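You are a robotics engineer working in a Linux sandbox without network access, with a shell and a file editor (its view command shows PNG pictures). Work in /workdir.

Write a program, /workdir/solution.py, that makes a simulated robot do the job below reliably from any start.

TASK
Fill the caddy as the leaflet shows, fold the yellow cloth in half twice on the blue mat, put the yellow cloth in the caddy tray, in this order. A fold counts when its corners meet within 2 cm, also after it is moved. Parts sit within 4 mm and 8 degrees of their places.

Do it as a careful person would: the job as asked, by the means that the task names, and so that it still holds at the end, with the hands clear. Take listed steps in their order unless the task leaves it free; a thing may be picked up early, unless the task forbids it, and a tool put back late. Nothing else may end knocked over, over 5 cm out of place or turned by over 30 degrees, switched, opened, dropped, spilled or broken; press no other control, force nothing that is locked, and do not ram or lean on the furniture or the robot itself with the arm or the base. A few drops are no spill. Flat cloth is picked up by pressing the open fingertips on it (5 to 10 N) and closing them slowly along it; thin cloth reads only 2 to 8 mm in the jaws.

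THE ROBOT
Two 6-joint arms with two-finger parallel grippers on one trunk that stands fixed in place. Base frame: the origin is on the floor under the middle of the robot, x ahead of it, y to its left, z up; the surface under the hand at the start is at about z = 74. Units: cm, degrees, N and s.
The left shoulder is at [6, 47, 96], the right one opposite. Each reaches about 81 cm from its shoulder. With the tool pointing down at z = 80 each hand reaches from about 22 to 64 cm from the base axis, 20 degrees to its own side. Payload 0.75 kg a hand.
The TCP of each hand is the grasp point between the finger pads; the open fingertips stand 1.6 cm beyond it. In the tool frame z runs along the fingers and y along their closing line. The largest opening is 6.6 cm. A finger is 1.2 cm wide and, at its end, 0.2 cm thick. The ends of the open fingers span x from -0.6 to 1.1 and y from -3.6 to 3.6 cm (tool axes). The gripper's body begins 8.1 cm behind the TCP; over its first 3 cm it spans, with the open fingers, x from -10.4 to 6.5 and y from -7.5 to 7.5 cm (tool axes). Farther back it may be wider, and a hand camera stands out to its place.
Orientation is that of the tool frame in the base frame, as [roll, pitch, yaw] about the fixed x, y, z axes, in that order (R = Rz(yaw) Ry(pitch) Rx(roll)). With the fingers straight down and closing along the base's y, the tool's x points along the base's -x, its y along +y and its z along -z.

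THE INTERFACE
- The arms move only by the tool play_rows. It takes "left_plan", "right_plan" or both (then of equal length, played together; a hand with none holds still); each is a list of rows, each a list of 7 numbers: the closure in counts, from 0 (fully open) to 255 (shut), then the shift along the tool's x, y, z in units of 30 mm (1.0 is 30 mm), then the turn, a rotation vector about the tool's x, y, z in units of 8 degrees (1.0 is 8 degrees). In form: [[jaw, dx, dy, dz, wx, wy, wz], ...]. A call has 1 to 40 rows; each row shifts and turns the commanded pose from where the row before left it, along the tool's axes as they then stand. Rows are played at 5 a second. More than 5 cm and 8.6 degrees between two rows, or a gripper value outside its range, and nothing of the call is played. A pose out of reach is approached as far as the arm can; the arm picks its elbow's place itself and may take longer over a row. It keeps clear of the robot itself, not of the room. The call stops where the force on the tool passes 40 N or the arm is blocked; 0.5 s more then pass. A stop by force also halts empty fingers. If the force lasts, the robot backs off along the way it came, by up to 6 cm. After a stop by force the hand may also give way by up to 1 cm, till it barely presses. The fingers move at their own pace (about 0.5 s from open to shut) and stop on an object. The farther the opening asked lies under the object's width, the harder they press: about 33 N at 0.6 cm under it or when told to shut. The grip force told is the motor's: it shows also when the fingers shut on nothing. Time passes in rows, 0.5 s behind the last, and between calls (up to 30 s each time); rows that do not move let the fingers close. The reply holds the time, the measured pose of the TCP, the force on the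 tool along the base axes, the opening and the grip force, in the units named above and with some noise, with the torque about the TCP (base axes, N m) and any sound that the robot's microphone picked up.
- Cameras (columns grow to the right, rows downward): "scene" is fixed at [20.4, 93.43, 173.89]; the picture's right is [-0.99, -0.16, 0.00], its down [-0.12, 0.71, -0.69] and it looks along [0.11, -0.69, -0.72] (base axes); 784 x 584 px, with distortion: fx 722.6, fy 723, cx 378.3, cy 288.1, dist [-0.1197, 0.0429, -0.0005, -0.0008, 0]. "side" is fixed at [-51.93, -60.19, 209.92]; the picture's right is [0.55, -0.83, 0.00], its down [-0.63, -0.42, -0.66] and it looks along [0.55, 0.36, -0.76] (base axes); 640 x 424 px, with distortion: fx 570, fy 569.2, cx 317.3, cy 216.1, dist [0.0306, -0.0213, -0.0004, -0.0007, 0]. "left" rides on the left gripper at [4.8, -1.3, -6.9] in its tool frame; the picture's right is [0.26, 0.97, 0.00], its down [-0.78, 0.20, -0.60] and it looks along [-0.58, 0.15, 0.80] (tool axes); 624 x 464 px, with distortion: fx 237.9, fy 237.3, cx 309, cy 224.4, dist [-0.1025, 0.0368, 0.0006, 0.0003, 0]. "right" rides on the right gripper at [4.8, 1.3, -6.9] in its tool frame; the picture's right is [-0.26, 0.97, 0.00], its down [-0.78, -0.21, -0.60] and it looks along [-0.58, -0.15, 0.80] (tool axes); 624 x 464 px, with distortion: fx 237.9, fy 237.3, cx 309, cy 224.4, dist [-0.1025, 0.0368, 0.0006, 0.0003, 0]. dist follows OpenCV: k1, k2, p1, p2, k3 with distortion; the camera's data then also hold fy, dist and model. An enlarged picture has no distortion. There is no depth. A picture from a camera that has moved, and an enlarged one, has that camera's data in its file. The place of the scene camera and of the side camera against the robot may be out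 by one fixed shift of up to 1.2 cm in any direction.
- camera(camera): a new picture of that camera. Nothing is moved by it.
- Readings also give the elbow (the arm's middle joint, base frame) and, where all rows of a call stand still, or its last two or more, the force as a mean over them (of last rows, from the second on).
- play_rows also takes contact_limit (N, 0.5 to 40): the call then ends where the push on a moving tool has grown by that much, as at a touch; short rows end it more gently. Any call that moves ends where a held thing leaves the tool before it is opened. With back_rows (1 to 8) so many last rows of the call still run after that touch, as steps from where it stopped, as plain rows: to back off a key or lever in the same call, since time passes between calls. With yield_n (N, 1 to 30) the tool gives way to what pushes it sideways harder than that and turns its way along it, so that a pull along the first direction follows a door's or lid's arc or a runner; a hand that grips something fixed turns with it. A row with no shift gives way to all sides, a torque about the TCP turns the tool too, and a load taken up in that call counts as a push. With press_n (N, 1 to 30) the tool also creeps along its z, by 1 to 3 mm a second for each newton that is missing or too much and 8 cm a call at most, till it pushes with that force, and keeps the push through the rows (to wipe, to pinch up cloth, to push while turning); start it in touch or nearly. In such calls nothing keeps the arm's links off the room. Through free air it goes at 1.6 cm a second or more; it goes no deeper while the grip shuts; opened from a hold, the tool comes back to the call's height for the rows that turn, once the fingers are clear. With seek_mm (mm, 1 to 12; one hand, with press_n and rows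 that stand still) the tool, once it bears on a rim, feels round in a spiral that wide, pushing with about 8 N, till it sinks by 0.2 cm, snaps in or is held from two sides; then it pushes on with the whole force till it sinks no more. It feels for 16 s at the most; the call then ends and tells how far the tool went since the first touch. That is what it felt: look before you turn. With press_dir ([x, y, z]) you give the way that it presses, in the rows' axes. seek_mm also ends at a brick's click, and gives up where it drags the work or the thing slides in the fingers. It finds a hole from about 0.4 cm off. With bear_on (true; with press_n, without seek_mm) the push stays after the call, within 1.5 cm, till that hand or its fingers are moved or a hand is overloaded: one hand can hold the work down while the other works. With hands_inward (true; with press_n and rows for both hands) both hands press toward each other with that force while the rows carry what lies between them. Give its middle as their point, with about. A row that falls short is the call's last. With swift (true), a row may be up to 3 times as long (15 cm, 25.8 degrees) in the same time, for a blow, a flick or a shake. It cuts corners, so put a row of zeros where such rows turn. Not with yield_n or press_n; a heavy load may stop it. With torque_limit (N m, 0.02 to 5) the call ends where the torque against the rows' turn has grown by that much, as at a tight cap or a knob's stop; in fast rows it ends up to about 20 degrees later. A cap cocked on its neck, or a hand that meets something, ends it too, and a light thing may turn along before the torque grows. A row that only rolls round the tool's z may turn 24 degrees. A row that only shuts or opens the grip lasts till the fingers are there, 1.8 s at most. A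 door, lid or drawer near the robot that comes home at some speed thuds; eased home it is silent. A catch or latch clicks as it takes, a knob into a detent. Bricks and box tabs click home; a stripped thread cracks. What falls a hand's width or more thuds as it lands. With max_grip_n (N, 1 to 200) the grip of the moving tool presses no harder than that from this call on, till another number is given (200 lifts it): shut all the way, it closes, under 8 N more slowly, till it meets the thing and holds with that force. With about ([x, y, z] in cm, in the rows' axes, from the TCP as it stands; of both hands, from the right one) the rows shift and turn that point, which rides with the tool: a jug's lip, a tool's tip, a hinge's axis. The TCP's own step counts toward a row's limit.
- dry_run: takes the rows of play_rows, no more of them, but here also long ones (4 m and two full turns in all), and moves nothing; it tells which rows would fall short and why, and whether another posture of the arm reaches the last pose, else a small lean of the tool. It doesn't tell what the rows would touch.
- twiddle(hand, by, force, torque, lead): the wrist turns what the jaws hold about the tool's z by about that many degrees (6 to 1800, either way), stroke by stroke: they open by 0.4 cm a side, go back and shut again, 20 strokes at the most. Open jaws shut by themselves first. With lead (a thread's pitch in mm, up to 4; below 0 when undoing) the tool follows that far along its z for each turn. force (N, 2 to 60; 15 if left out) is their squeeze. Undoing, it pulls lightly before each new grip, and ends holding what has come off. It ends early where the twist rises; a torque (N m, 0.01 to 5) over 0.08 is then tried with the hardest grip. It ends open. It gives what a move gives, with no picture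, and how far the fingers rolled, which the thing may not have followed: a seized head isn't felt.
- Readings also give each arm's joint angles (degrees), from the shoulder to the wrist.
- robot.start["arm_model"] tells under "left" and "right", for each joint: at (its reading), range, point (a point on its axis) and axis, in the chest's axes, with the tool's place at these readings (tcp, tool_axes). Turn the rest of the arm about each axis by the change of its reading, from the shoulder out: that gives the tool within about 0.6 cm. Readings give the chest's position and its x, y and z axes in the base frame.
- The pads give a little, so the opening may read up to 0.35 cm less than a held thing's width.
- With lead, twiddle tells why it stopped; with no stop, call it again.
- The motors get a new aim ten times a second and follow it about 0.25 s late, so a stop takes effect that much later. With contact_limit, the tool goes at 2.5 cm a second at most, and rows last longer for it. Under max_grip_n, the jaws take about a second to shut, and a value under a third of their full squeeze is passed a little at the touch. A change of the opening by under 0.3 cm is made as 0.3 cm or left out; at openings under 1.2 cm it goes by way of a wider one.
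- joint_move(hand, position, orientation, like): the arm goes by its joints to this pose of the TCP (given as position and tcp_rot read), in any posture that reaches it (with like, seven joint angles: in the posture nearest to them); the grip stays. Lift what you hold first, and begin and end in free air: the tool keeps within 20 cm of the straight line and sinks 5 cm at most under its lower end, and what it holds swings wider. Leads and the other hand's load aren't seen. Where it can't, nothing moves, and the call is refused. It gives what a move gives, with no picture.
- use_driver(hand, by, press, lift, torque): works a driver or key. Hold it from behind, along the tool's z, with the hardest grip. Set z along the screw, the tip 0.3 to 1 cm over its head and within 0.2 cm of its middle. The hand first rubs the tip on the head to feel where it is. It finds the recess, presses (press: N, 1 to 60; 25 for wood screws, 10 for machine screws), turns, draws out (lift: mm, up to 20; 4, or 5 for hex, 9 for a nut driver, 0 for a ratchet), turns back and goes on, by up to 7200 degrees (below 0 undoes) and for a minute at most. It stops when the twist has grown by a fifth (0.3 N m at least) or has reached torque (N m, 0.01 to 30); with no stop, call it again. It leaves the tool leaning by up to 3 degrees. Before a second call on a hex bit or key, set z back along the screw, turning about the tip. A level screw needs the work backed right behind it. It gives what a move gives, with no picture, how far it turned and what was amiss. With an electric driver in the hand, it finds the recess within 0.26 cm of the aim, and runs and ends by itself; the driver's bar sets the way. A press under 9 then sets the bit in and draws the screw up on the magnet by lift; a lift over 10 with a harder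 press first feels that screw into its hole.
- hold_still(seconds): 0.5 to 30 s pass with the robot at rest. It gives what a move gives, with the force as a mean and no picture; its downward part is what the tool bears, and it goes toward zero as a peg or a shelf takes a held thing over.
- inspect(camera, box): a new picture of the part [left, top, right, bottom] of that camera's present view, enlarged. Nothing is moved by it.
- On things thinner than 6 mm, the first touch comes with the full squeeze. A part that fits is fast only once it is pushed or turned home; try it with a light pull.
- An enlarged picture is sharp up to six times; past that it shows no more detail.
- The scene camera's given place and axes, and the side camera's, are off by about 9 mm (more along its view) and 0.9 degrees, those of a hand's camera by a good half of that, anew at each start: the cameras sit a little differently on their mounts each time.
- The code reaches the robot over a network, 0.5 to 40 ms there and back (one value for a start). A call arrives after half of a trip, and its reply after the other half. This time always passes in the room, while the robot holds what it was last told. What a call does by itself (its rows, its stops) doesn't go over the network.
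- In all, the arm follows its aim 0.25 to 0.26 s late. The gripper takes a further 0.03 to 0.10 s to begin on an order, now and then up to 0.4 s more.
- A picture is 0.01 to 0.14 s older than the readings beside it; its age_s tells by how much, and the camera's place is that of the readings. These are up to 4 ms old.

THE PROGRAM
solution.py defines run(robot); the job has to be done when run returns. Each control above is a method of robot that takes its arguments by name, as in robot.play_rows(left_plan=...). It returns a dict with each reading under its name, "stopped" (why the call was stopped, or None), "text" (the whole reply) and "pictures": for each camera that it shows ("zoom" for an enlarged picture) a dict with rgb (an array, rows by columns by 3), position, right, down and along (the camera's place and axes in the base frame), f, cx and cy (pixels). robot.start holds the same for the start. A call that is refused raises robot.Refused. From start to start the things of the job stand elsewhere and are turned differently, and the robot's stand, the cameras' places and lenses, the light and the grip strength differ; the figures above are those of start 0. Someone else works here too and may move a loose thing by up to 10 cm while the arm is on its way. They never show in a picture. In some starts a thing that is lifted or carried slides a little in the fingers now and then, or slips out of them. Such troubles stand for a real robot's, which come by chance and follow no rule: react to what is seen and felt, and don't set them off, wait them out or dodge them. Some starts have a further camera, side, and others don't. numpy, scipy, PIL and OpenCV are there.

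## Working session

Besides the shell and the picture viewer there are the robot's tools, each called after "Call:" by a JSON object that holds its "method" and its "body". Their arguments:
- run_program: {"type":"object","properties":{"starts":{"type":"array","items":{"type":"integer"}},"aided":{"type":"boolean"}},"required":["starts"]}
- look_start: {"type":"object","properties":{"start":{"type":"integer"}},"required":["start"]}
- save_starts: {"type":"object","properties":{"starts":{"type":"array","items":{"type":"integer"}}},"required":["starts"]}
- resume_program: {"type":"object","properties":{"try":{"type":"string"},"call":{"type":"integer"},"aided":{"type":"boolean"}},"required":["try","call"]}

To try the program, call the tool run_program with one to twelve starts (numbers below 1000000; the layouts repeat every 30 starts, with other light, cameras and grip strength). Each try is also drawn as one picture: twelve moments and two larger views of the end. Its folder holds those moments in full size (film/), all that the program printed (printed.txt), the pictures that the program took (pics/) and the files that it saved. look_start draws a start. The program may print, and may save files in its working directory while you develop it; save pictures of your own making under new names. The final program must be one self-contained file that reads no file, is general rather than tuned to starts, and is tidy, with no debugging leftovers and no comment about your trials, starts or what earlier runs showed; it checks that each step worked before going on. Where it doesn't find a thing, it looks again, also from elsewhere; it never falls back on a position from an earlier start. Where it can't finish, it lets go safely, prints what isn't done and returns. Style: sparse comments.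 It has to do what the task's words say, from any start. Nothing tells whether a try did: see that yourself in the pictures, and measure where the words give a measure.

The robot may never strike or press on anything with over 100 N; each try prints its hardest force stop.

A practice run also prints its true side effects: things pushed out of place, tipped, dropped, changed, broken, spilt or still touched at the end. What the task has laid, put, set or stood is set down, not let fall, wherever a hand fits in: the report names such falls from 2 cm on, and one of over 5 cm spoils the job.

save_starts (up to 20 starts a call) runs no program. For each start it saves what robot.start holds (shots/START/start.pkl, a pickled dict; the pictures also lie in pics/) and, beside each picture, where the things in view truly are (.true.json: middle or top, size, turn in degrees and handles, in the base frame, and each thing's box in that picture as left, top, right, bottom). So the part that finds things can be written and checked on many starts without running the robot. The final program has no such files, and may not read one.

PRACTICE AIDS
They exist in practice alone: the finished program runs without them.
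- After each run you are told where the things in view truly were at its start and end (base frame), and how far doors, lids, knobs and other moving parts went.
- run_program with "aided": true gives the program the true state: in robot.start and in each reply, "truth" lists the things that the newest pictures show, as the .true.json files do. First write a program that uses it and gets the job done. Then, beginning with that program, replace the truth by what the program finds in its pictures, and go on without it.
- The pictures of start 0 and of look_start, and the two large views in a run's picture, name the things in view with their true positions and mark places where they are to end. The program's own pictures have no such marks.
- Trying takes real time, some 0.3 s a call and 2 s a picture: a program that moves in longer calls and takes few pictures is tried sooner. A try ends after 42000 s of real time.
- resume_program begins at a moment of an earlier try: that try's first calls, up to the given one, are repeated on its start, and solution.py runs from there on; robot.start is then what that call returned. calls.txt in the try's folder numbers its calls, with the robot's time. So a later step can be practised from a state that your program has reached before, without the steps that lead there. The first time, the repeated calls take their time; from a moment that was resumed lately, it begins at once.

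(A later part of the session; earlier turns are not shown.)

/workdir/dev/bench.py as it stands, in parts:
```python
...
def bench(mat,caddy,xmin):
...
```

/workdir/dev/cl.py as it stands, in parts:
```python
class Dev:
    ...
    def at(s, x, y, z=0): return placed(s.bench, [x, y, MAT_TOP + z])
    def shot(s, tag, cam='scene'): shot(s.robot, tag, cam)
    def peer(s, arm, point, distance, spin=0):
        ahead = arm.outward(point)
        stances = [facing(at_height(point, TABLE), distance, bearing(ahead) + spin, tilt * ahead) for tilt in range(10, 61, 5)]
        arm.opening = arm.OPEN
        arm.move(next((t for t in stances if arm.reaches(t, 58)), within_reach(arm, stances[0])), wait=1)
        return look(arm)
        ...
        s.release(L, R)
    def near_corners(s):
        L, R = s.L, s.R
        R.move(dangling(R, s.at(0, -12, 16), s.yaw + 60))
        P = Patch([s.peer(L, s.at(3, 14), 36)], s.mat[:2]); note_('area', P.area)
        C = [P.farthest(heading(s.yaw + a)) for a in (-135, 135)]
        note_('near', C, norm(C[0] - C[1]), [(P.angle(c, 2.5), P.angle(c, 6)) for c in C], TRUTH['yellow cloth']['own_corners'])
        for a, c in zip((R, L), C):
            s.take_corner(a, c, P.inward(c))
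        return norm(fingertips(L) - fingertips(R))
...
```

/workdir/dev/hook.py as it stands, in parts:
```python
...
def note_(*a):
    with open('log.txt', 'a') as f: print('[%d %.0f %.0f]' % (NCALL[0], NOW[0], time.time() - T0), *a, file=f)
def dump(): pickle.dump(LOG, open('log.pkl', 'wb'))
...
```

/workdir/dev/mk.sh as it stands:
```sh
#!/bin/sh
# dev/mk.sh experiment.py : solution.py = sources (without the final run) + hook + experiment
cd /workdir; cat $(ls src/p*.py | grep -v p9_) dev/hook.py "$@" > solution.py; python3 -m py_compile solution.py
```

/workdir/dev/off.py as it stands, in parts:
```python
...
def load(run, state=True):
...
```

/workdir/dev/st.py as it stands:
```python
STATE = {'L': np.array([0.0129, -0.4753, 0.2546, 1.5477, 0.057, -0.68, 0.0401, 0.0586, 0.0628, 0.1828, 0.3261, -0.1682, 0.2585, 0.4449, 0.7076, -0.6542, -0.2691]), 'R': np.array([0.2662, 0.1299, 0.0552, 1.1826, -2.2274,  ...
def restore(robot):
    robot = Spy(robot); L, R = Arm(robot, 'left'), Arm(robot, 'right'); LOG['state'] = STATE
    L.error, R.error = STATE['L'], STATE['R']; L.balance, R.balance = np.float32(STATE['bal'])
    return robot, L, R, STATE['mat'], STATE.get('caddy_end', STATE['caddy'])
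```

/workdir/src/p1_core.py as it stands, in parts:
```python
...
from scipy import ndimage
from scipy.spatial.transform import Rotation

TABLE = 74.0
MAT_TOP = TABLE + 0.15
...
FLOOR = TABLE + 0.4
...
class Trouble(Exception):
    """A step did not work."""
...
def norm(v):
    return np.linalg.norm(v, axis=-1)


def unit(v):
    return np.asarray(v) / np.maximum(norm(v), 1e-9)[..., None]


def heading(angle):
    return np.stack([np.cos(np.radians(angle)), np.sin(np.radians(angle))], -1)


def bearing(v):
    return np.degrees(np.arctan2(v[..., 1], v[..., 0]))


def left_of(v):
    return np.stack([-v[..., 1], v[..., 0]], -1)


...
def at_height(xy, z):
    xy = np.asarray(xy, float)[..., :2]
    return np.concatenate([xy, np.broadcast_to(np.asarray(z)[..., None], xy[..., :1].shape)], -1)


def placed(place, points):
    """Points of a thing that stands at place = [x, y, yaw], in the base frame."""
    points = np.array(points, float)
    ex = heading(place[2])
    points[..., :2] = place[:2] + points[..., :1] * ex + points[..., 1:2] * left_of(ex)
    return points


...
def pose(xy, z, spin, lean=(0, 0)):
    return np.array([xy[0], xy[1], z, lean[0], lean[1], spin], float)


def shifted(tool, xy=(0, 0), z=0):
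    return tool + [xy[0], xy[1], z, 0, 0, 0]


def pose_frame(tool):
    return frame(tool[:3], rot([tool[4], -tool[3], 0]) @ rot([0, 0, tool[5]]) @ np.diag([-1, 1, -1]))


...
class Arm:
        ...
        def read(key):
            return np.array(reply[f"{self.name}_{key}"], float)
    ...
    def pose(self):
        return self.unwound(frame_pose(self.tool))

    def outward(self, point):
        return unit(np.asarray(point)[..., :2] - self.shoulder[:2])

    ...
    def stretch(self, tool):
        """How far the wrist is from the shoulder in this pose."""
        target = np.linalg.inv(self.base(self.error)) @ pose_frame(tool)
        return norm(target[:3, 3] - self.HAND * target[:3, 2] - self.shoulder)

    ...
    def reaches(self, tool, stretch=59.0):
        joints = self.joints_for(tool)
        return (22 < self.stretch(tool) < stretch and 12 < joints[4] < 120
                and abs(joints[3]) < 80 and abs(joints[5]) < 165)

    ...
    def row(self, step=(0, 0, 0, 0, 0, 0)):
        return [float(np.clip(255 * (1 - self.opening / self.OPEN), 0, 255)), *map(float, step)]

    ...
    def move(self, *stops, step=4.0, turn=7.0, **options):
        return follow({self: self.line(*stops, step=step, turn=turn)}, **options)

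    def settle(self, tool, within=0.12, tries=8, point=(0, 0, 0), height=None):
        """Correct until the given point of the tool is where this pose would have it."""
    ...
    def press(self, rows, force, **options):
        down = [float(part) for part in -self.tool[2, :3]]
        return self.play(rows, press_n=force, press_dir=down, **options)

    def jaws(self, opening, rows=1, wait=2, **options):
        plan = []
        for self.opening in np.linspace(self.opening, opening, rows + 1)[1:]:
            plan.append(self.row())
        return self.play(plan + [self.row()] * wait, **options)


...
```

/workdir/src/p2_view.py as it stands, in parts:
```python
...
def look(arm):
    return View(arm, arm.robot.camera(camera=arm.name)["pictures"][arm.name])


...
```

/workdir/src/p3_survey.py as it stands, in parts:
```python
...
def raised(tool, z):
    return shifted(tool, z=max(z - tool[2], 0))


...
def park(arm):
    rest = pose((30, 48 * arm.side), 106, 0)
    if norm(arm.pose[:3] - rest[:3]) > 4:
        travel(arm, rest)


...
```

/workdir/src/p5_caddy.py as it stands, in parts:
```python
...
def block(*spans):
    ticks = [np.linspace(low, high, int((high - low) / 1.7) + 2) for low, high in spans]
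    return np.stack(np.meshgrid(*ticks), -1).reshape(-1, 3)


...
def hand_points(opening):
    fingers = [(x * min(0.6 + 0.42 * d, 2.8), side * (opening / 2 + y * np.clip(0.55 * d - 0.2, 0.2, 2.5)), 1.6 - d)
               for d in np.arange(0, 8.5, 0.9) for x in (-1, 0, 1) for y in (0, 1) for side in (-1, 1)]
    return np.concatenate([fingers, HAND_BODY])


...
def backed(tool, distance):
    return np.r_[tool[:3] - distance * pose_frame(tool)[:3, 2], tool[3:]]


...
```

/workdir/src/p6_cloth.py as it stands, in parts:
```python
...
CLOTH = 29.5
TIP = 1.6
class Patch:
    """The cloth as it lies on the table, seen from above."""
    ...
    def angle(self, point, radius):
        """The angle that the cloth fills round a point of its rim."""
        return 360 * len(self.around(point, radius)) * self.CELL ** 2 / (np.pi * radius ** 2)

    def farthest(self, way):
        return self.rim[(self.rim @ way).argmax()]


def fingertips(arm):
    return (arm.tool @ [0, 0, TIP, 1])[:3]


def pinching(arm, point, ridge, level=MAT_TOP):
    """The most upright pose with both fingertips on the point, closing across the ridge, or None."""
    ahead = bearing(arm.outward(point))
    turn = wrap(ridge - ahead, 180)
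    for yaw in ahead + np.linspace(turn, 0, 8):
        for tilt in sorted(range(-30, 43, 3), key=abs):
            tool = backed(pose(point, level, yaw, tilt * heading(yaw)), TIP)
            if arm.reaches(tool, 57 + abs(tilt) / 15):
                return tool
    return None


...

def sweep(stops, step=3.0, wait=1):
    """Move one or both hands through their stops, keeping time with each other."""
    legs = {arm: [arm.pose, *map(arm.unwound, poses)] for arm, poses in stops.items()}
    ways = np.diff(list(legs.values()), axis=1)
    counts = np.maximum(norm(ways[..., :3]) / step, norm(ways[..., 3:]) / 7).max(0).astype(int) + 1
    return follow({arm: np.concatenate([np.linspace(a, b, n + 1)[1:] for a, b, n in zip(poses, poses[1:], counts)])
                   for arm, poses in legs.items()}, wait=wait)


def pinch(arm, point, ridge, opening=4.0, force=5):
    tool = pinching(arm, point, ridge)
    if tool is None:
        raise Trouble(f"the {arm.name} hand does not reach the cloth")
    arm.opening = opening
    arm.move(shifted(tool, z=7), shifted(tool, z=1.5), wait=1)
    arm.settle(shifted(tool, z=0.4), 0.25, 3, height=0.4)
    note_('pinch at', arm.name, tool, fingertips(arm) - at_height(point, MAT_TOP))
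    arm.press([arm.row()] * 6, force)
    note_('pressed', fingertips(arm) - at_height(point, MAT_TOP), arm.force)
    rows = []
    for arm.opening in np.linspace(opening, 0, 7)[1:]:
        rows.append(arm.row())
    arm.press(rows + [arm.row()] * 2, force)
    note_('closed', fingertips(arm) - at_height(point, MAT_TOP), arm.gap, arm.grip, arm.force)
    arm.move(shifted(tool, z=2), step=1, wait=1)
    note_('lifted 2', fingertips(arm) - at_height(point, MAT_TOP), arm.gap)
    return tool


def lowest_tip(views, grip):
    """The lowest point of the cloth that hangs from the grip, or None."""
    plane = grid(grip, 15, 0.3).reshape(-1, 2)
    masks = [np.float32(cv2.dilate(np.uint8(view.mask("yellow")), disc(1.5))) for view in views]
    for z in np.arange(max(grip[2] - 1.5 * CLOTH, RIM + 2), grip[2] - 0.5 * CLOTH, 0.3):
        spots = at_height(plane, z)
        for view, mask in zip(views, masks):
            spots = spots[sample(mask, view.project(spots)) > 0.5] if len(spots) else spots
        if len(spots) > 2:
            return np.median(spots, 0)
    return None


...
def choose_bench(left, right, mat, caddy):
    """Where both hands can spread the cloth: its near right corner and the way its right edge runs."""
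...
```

View /workdir/view/a.png

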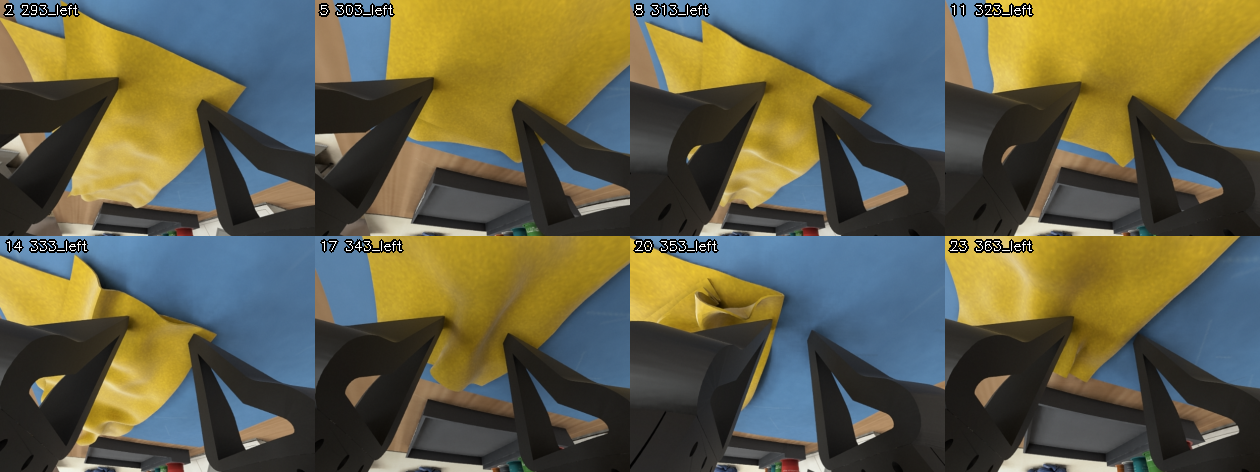

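```bash
cd /workdir
python3 - <<'EOF'
p='src/p1_core.py'; s=open(p).read()
s=s.replace("abs(joints[3]) < 80","abs(joints[3]) < 140")
open(p,'w').write(s)
p='src/p6_cloth.py'; s=open(p).read()
a=s.index("def pinching"); b=s.index("def sweep")
s=s[:a]+'''def pinches(arm, point, ridge):
    """Poses with both fingertips on the point, closing about square to the ridge, and their cost."""
    options = []
    for turn in range(-40, 41, 8):
        for yaw in (ridge + turn, ridge + turn + 180):
            for tilt in range(-24, 49, 4):
                tool = backed(pose(point, point[2], yaw, tilt * heading(yaw)), TIP)
                if arm.stretch(tool) < 60 and arm.reaches(tool, 57.5 + abs(tilt) / 18):
                    backward = heading(yaw) @ arm.outward(point) < -0.3
                    options.append(((turn / 20) ** 2 + (tilt / 40) ** 2 + backward, tool))
    if not options:
        raise Trouble(f"the {arm.name} hand does not reach the cloth")
    return sorted(options, key=lambda option: option[0])


def hand_cloud(arm, tool):
    matrix, wrist = pose_frame(tool), backed(tool, arm.HAND)[:3]
    way = at_height(-arm.outward(wrist), 0.5)
    forearm = wrist + block((0, 12), (-3, 3), (-3, 3)) @ [way, at_height(left_of(way), 0), (0, 0, 1)]
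    return np.concatenate([hand_points(arm.OPEN) @ matrix[:3, :3].T + matrix[:3, 3], forearm])


def pinch_pair(aims):
    """For each arm's point and ridge, a pose that leaves room for the other hand."""
    (right, first), (left, second) = ((arm, pinches(arm, *aim)[:60]) for arm, aim in aims.items())
    trees = [KDTree(hand_cloud(right, tool)) for _, tool in first]
    clouds = [np.concatenate([hand_cloud(left, shifted(tool, z=z)) for z in (0, 4, 8)]) for _, tool in second]
    for _, i, j in sorted((a[0] + b[0], i, j) for i, a in enumerate(first) for j, b in enumerate(second)):
        if trees[i].query(clouds[j], distance_upper_bound=2.5)[0].min() > 2.5:
            return {right: first[i][1], left: second[j][1]}
    raise Trouble("there is no room for both hands")


def dangling(arm, point, spin, lean=(0, 0)):
    """The pose with the fingertips at this point in the air, leaning farther out only where it must."""
    out = arm.outward(point)
    most = min(48 + 3 * (point[2] - TABLE), 90) - lean @ out
    tools = [backed(pose(point, point[2], spin, lean + tilt * out), TIP)
             for tilt in sorted(np.arange(-40, max(most, 1), 2), key=abs)]
    for tool in tools:
        if arm.reaches(tool, min(57.5 + norm(tool[3:5]) / 18, 60)):
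            return tool
    tool = min(tools, key=arm.stretch)
    return shifted(tool, min(60 - arm.stretch(tool), 0) * out)


'''+s[b:]
a=s.index("def pinch(arm"); b=s.index("def lowest_tip")
s=s[:a]+'''def pinch(arm, tool, opening):
    """Press the open fingertips down, close them along the table and tell whether they hold cloth."""
    arm.opening = opening
    arm.move(shifted(tool, z=5), shifted(tool, z=1.2), wait=1)
    arm.settle(shifted(tool, z=0.4), 0.25, 2, height=0.4)
    arm.press([arm.row()] * 5, 5)
    note_('pressed', arm.name, tool, arm.pose[:3] - tool[:3], arm.force); look(arm)
    rows = []
    for arm.opening in np.linspace(opening, 0, 6)[1:]:
        rows.append(arm.row())
    arm.press(rows + [arm.row()], 5)
    g = arm.pose[:3] - tool[:3], arm.gap, arm.grip
    arm.move(shifted(tool, z=2), step=1, wait=1)
    note_('closed', *g, 'lifted', arm.pose[:3] - tool[:3], arm.gap, arm.grip); look(arm)
    return arm.gap > 0.06


'''+s[b:]
open(p,'w').write(s)
p='src/p1_core.py'; s=open(p).read()
s=s.replace("from scipy.spatial.transform","from scipy.spatial import KDTree\nfrom scipy.spatial.transform")
open(p,'w').write(s)
p='dev/cl.py'; s=open(p).read()
s=s[:s.index("    def near_corners")]+'''    def corner_near(s, arm, c, inw, span=6):
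        P = Patch([look(arm)], c); rim = P.rim[norm(P.rim - c) < span]
        new = rim[(rim @ inw).argmin()]; note_('corner', arm.name, new, new - c, P.angle(new, 2.5), P.bare[norm(P.rim - new) < 1.5].mean(), TRUTH['yellow cloth']['own_corners'])
        return new
    def scoop(s, arm, tool, c, inw, depth):
        for n in range(3):
            arm.opening = arm.OPEN
            arm.move(raised(arm.pose, 86), shifted(tool, z=8), wait=1)
            new = s.corner_near(arm, c, inw); tool = shifted(tool, new - c); c = new
            if pinch(arm, tool, arm.OPEN): return
        raise Trouble('no pinch')
    def take_two(s, cr, cl, body, depth):
        e = unit(cl - cr); f = left_of(e) * np.sign(left_of(e) @ body)
        aims = {s.R: (cr, unit(f + e)), s.L: (cl, unit(f - e))}
        tools = pinch_pair({a: (at_height(c + depth * i, MAT_TOP), bearing(i)) for a, (c, i) in aims.items()})
        s.L.move(shifted(tools[s.L], -8 * s.L.outward(cl), 14))
        for a, (c, i) in aims.items(): s.scoop(a, tools[a], c, i, depth)
    def lay_fold(s, corner, f, e, width, depth):
        L, R = s.L, s.R; inset = depth / 2 ** .5
        aims = {R: (corner, unit(f + e)), L: (corner + width * e, unit(f - e))}
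        grips = {a: c + depth * i for a, (c, i) in aims.items()}
        grips[L] = grips[L] - 0.8 * e
        tools = pinch_pair({a: (at_height(grips[a], MAT_TOP), bearing(aims[a][1])) for a in aims}); note_('tools', *tools.values())
        def stop(a, x, z): return dangling(a, at_height(grips[a] + x * f, MAT_TOP + z), tools[a][5], tools[a][3:5])
        def go(*stops, **k):
            sweep({a: [stop(a, *p) for p in stops] for a in aims}, **k); note_('at', fingertips(L), fingertips(R), L.gap, R.gap)
        hang = CLOTH - inset
        old = unit(fingertips(L) - fingertips(R))[:2]; body = left_of(old) * np.sign(left_of(e) @ f)
        up = {a: [dangling(a, at_height(fingertips(a)[:2] + x * body, MAT_TOP + z), a.pose[5], a.pose[3:5]) for x, z in ((4, 15), (4, hang + 4))] for a in aims}
        sweep({a: up[a] + [stop(a, -7, hang + 3)] for a in aims}, 4, wait=3); s.shot('hung')
        go((-5, hang - 1), (0, hang - 4.5), (12.5, hang - 14.5), step=2.5); s.shot('half')
        go((8, 11.5), (4, 8), step=2)
        for a, (c, i) in aims.items():
            new = s.corner_near(a, c, i, 8); aims[a] = new, i
        e = unit(aims[L][0] - aims[R][0]); f = left_of(e) * np.sign(left_of(e) @ f); note_('width', norm(aims[L][0] - aims[R][0]))
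        for a, (c, i) in aims.items():
            ridge = heading(tools[a][5]); grips[a] = c + depth * ridge * np.sign(ridge @ i)
        go((1, 4), (0, 1.2), step=1.5); go((0, .5), step=1); look(L); look(R); s.shot('folded')
        for a in aims: a.opening = 4
        sweep({a: [a.pose] * 2 for a in aims}, wait=1)
        sweep({a: [shifted(a.pose, z=4), shifted(a.pose, -6 * a.outward(a.pose), 12)] for a in aims}, wait=0)
        R.move(shifted(R.pose, -12 * R.outward(R.pose), 6) * [1, 1, 1, 0, 0, 1])
        P = Patch([s.peer(L, aims[R][0] + width / 2 * e + 7 * f, 18 + width / 2)], s.mat[:2]); s.shot('released')
        return P, f, e
    def fold1(s):
        L, R = s.L, s.R; f, e = heading(s.yaw), heading(s.yaw + 90)
        R.move(dangling(R, s.at(0, -12, 16), s.yaw + 60))
        P = Patch([s.peer(L, s.at(3, 14), 36)], s.mat[:2]); note_('area', P.area)
        s.take_two(P.farthest(-f - e), P.farthest(e - f), f, 2.0)
        return s.lay_fold(s.bench[:2] + 2 * f + e, f, e, CLOTH, 2.0)
    def fold2(s, P, f, e):
        R = s.R
        s.take_two(P.farthest(-f - e), P.farthest(f - e), e, 2.6)
        out = R.outward(s.mat[:2]); corner = R.shoulder[:2] + 64 * out
        return s.lay_fold(corner, heading(bearing(out) + 50), heading(bearing(out) - 40), CLOTH / 2, 2.6)
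    def carry(s, P, f, e):
        L, R = s.L, s.R; c = P.farthest(-f - e); inw = unit(f + e); park(L)
        tool = pinches(R, at_height(c + 2.8 * inw, MAT_TOP), bearing(inw))[0][1]
        s.scoop(R, tool, c, inw, 2.8)
        way = heading(s.caddy[2] + 135); goal = placed(s.caddy, [0, -3]) - 7.5 * way
        put = pinches(R, at_height(goal, FLOOR + .8), bearing(way))[0][1]
        def stop(x, z): return dangling(R, at_height(goal + x * way, FLOOR + z), put[5], put[3:5])
        sweep({R: [dangling(R, at_height(c + 10 * inw, MAT_TOP + 23), tool[5]), stop(12, 23)]}, 3, wait=2); s.shot('carried'); note_(R.gap)
        sweep({R: [stop(19, 18), stop(14, 14), stop(2, 3), put]}, 2); s.shot('put')
        R.jaws(4, 2, 1); R.move(shifted(R.pose, z=10)); s.peer(R, placed(s.caddy, [0, -3]), 26); s.shot('end')
'''
open(p,'w').write(s)
EOF
cat > dev/x5.py <<'EOF'
def run(robot):
    d = Dev(*restore(robot)); L = d.L
    try:
        d.carry(*d.fold2(*d.fold1()))
    except Trouble as e: print(e)
    finally: dump(); print('t', NOW[0], round(time.time() - T0))
EOF
dev/mk.sh dev/st.py dev/cl.py dev/x5.py
cat > dev/t1.py <<'EOF'
from off import *
import time
D=load('013_start0'); L,R=D['arms']['left'],D['arms']['right']
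for s in (0,4,8,20,23,28,29,11):
    t=TR.load(s); c=np.r_[t['caddy']['centre'][:2],t['caddy']['yaw']]; m=np.r_[t['blue mat']['top'][:2],c[2]]
    b=choose_bench(L,R,m,c); t0=time.time()
    try: print(s,b,*pinch_pair({R:(placed(b,[1.8,1.8,MAT_TOP]),b[2]+45),L:(placed(b,[12.9,1.8,MAT_TOP]),b[2]+135)}).values(),'%.1f'%(time.time()-t0))
    except Trouble as e: print(s,e)
EOF
cd dev; python3 t1.py
```

```text
0 [31.75  2.75 -9.  ] [32.98  3.8  75.44 31.79 16.9  28.  ] [ 44.7    2.59  75.75   2.78  -2.88 314.  ] 0.7
4 [ 20.85  23.75 -12.  ] [22.34 24.14 75.22 26.14 40.26 57.  ] [ 34.27  22.34  75.61 -15.75  18.11 311.  ] 0.2
8 [ 22.75  20.65 -12.  ] [23.99 21.26 75.22 36.23 31.49 41.  ] [ 35.74  19.73  75.75   0.    -0.   303.  ] 0.2
20 there is no room for both hands
23 there is no room for both hands
28 [ 31.65  17.35 -18.  ] [33.01 17.87 75.3  36.04 25.24 35.  ] [ 44.47  15.08  75.75   0.    -0.   297.  ] 0.2
29 [27.45  7.45  0.  ] [28.65  8.65 75.51 22.63 22.63 45.  ] [ 40.59   9.01  75.72  -8.49   8.49 315.  ] 0.3
11 [ 31.25  13.25 -15.  ] [32.72 14.1  75.51 27.71 16.   30.  ] [ 44.34  11.36  75.72  -6.    10.39 300.  ] 0.2
```

```bash
cd /workdir && ls && wc -l src/*.py dev/*.py && cat src/p1_core.py
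```

```text
__pycache__
dev
pics
runs
shots
solution.py
src
start0
view
  289 src/p1_core.py
  107 src/p2_view.py
  253 src/p3_survey.py
   58 src/p4_items.py
  185 src/p5_caddy.py
  161 src/p6_cloth.py
   20 dev/bench.py
  146 dev/cl.py
   13 dev/cov.py
   32 dev/e1.py
   31 dev/e2.py
   26 dev/e3.py
   21 dev/fric.py
   27 dev/hook.py
   10 dev/it.py
   53 dev/kin.py
   31 dev/kin2.py
   35 dev/lib0.py
   25 dev/meas1.py
   17 dev/mont.py
   34 dev/off.py
   10 dev/pics.py
   10 dev/plans.py
   10 dev/res.py
    5 dev/st.py
    7 dev/state.py
    8 dev/t1.py
  100 dev/trk.py
   10 dev/truth.py
   13 dev/x1.py
   20 dev/x2.py
   10 dev/x3.py
    9 dev/x4.py
    6 dev/x5.py
 1792 total
"""Fill the caddy, fold the yellow cloth twice on the mat and lay it in the caddy's tray.

Lengths are in cm and angles in degrees. A tool pose is [x, y, z, lean_x, lean_y, spin]:
the fingers point down, are spun about the vertical and then lean toward (lean_x, lean_y).
"""
from collections import namedtuple

import cv2
import numpy as np
from scipy import ndimage
from scipy.spatial import KDTree
from scipy.spatial.transform import Rotation

TABLE = 74.0
MAT_TOP = TABLE + 0.15
MAT_SIZE = np.array([40.0, 37.0])
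MAT_COLOUR = np.float32([74, 104, 135])
CADDY_SIZE = np.array([24.0, 26.8])
WALL_TOP = TABLE + 2.2
RIM = TABLE + 3.0
FLOOR = TABLE + 0.4
WELL_ROW = 10.4

# In the leaflet's order. Each is a round body with a cap; well is its place along the caddy's row.
Item = namedtuple("Item", "name colour label width shoulder cap cap_width height well")
ITEMS = (
    Item("air duster", "red", "red", 4.4, 9.6, "red", 1.4, 11.8, -8.6),
    Item("putty pot", "green", "green", 3.8, 5.6, "green", 3.8, 5.6, -3.2),
    Item("screen spray", "teal", "teal", 3.2, 7.8, "white", 1.7, 10.6, 1.6),
    Item("swab tube", "white", "dark", 2.7, 8.1, "white", 2.7, 8.1, 5.9),
    Item("keyboard brush", "orange", "orange", 2.2, 5.4, "dark", 1.8, 7.7, 9.7),
)


class Trouble(Exception):
    """A step did not work."""


# ---------------------------------------------------------------- geometry

def norm(v):
    return np.linalg.norm(v, axis=-1)


def unit(v):
    return np.asarray(v) / np.maximum(norm(v), 1e-9)[..., None]


def heading(angle):
    return np.stack([np.cos(np.radians(angle)), np.sin(np.radians(angle))], -1)


def bearing(v):
    return np.degrees(np.arctan2(v[..., 1], v[..., 0]))


def left_of(v):
    return np.stack([-v[..., 1], v[..., 0]], -1)


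def wrap(angle, period=360):
    return (angle + period / 2) % period - period / 2


def at_height(xy, z):
    xy = np.asarray(xy, float)[..., :2]
    return np.concatenate([xy, np.broadcast_to(np.asarray(z)[..., None], xy[..., :1].shape)], -1)


def placed(place, points):
    """Points of a thing that stands at place = [x, y, yaw], in the base frame."""
    points = np.array(points, float)
    ex = heading(place[2])
    points[..., :2] = place[:2] + points[..., :1] * ex + points[..., 1:2] * left_of(ex)
    return points


def rot(vector):
    return Rotation.from_rotvec(np.radians(vector)).as_matrix()


def frame(position, axes):
    out = np.zeros(np.shape(axes)[:-2] + (4, 4))
    out[..., :3, :3], out[..., :3, 3], out[..., 3, 3] = axes, position, 1
    return out


def pose(xy, z, spin, lean=(0, 0)):
    return np.array([xy[0], xy[1], z, lean[0], lean[1], spin], float)


def shifted(tool, xy=(0, 0), z=0):
    return tool + [xy[0], xy[1], z, 0, 0, 0]


def pose_frame(tool):
    return frame(tool[:3], rot([tool[4], -tool[3], 0]) @ rot([0, 0, tool[5]]) @ np.diag([-1, 1, -1]))


def frame_pose(matrix):
    along = matrix[:3, 2]
    lean = unit(along[:2]) * np.degrees(np.arctan2(norm(along[:2]), -along[2]))
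    spin = bearing(-rot([-lean[1], lean[0], 0]) @ matrix[:3, 0])
    return np.r_[matrix[:3, 3], lean, spin]


def robust_fit(misfit, start, mean, spread, noise, rounds=6):
    """Gauss-Newton with a Gaussian prior and Cauchy weights. Gives the fit and its covariance."""
    x = np.array(start, float)
    prior = 1 / np.asarray(spread, float) ** 2
    for _ in range(rounds):
        r = misfit(x)
        slope = np.stack([(misfit(x + 1e-3 * e) - r) / 1e-3 for e in np.eye(len(x))], 1)
        step = np.zeros(len(x))
        for _ in range(4):
            left = r + slope @ step
            scale = 2 * max(noise, np.median(np.abs(left)))
            weight = 1 / (1 + (left / scale) ** 2) / noise ** 2
            normal = slope.T @ (weight[:, None] * slope) + np.diag(prior)
            step = -np.linalg.solve(normal, slope.T @ (weight * r) + prior * (x - mean))
        x += step
        if np.abs(slope @ step).max() < 0.1 * noise:
            break
    return x, np.linalg.inv(normal)


# ---------------------------------------------------------------- arms

class Arm:
    """One arm. Its poses are true ones: the readings corrected by the fitted errors."""

    UPPER, CRANK, FORE, HAND = 30.585, 11.227, 30.0, 19.98
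    OPEN = 6.6
    FRICTION = np.array([0.15, 1.0, 0.4, 0.2, 0.25, 0.15])
    # joint zeros, shift and tilt of the base, shift and turn of the camera
    ERROR_SPREAD = np.array([1, 1, 1, 3, 3, 3, .5, .5, .15, .3, .3, .6, .6, .6, .4, .4, .4])

    def __init__(self, robot, name):
        self.robot, self.name = robot, name
        self.side = 1 if name == "left" else -1
        self.shoulder = np.array([6.0, 47.0 * self.side, 96.0])
        self.error = np.zeros(len(self.ERROR_SPREAD))
        self.balance = np.ones(3, np.float32)
        self.lead = np.zeros(6)
        self.note(robot.start)
        self.opening = self.OPEN if self.grip < 5 else 0.0

    def note(self, reply):
        def read(key):
            return np.array(reply[f"{self.name}_{key}"], float)
        self.joints = np.delete(read("joint angles"), 2)
        self.joints[[0, 3, 5]] *= -self.side
        self.reading = frame(read("position"),
                             Rotation.from_euler("xyz", read("tcp_rot"), degrees=True).as_matrix())
        self.gap, self.grip, self.force = read("finger_gap"), read("grasp_force"), read("force")

    def chain(self, joints):
        waist, upper, elbow, twist, pitch, roll = np.moveaxis(np.radians(joints), -1, 0)
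        bent, fore = upper + np.radians(self.CRANK), upper + elbow
        out = self.UPPER * np.sin(bent) + self.FORE * np.sin(fore)
        up = self.UPPER * np.cos(bent) + self.FORE * np.cos(fore)
        axes = (Rotation.from_euler("ZY", np.stack([waist, fore], -1))
                * Rotation.from_euler("ZYZ", np.stack([twist, pitch, roll], -1))).as_matrix()
        wrist = self.shoulder + np.stack([out * np.cos(waist), out * np.sin(waist), up], -1)
        return frame(wrist + self.HAND * axes[..., 2], axes)

    def base(self, error):
        tilt = rot([error[9], error[10], 0])
        return frame(self.shoulder + error[6:9] - tilt @ self.shoulder, tilt)

    def corrected(self, joints, reading, error):
        return (self.base(error) @ self.chain(joints + error[:6])
                @ np.linalg.inv(self.chain(joints)) @ reading)

    def camera(self, joints, reading, error):
        return self.corrected(joints, reading, error) @ frame(error[11:14], rot(error[14:]))

    @property
    def tool(self):
        return self.corrected(self.joints, self.reading, self.error)

    @property
    def pose(self):
        return self.unwound(frame_pose(self.tool))

    def outward(self, point):
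        return unit(np.asarray(point)[..., :2] - self.shoulder[:2])

    def unwound(self, tool):
        ahead = bearing(self.outward(tool))
        return np.r_[tool[:5], ahead + wrap(tool[5] - ahead)]

    def stretch(self, tool):
        """How far the wrist is from the shoulder in this pose."""
        target = np.linalg.inv(self.base(self.error)) @ pose_frame(tool)
        return norm(target[:3, 3] - self.HAND * target[:3, 2] - self.shoulder)

    def joints_for(self, tool):
        target = np.linalg.inv(self.base(self.error)) @ pose_frame(tool)
        wrist = target[:3, 3] - self.HAND * target[:3, 2] - self.shoulder
        a, b, c = self.UPPER, self.FORE, min(norm(wrist), self.UPPER + self.FORE - 0.02)
        waist = bearing(wrist)
        upper = np.degrees(np.arctan2(norm(wrist[:2]), wrist[2])
                           - np.arccos((a * a + c * c - b * b) / (2 * a * c))) - self.CRANK
        elbow = np.degrees(np.arccos((c * c - a * a - b * b) / (2 * a * b))) + self.CRANK
        hand = rot([0, -upper - elbow, 0]) @ rot([0, 0, -waist]) @ target[:3, :3]
        twist = bearing(hand[:, 2])
        hand = rot([0, 0, -twist]) @ hand
        pitch, roll = np.degrees(np.arctan2([hand[0, 2], hand[1, 0]], [hand[2, 2], hand[1, 1]]))
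        return np.array([waist, upper, elbow, twist, pitch, roll]) - self.error[:6]

    def reaches(self, tool, stretch=59.0):
        joints = self.joints_for(tool)
        return (22 < self.stretch(tool) < stretch and 12 < joints[4] < 120
                and abs(joints[3]) < 140 and abs(joints[5]) < 165)

    def line(self, *stops, step=4.0, turn=7.0):
        """Evenly spaced poses from the present one through the stops."""
        path = [self.pose]
        for stop in stops:
            way = self.unwound(stop) - path[-1]
            count = int(max(norm(way[:3]) / step, norm(way[3:]) / turn) + 0.999)
            path += list(np.linspace(path[-1], path[-1] + way, count + 1)[1:])
        return path[1:] or path

    def aims(self, path):
        """Joint aims for a path, each running ahead by what the joint's friction holds back."""
        joints = [self.joints_for(tool) for tool in [self.pose, *path]]
        aims = [joints[0] + self.lead]
        for before, after in zip(joints, joints[1:]):
            self.lead = np.clip(self.lead + 3 * (after - before), -self.FRICTION, self.FRICTION)
            aims.append(after + self.lead)
        return np.array(aims)

    def row(self, step=(0, 0, 0, 0, 0, 0)):
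        return [float(np.clip(255 * (1 - self.opening / self.OPEN), 0, 255)), *map(float, step)]

    def play(self, rows, **options):
        reply = self.robot.play_rows(**{f"{self.name}_plan": rows}, **options)
        self.note(reply)
        return reply

    def move(self, *stops, step=4.0, turn=7.0, **options):
        return follow({self: self.line(*stops, step=step, turn=turn)}, **options)

    def settle(self, tool, within=0.12, tries=8, point=(0, 0, 0), height=None):
        """Correct until the given point of the tool is where this pose would have it."""
        for _ in range(tries):
            off = ((self.tool - pose_frame(tool)) @ [*point, 1])[:3]
            if norm(off[:2]) < within and abs(off[2]) < (height or 2 * within):
                return True
            self.move(tool, wait=1)
        return False

    def press(self, rows, force, **options):
        down = [float(part) for part in -self.tool[2, :3]]
        return self.play(rows, press_n=force, press_dir=down, **options)

    def jaws(self, opening, rows=1, wait=2, **options):
        plan = []
        for self.opening in np.linspace(self.opening, opening, rows + 1)[1:]:
            plan.append(self.row())
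        return self.play(plan + [self.row()] * wait, **options)


def steps_between(frames):
    local = np.linalg.inv(frames[:-1]) @ frames[1:]
    turns = Rotation.from_matrix(local[:, :3, :3]).as_rotvec(degrees=True)
    return np.c_[local[:, :3, 3] / 3, turns / 8]


def follow(paths, wait=0, **options):
    """Move one or both arms along paths of equal length. Gives why it stopped, or None."""
    aims = {arm: arm.aims(path) for arm, path in paths.items()}
    steps = np.array([steps_between(arm.chain(aim)) for arm, aim in aims.items()])
    parts = np.maximum(norm(steps[..., :3]) / 1.6, norm(steps[..., 3:]) / 1.0).max(0).astype(int) + 1
    plans = {}
    for arm, aim in aims.items():
        fine = [aim[:1]] + [np.linspace(a, b, n + 1)[1:] for a, b, n in zip(aim, aim[1:], parts)]
        rows = [arm.row(step) for step in steps_between(arm.chain(np.concatenate(fine)))]
        plans[f"{arm.name}_plan"] = rows + [arm.row()] * wait
    for first in range(0, parts.sum() + wait, 40):
        reply = arm.robot.play_rows(**{k: rows[first:first + 40] for k, rows in plans.items()}, **options)
        for arm in paths:
            arm.note(reply)
        if reply["stopped"]:
            return reply["stopped"]
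    return None
```

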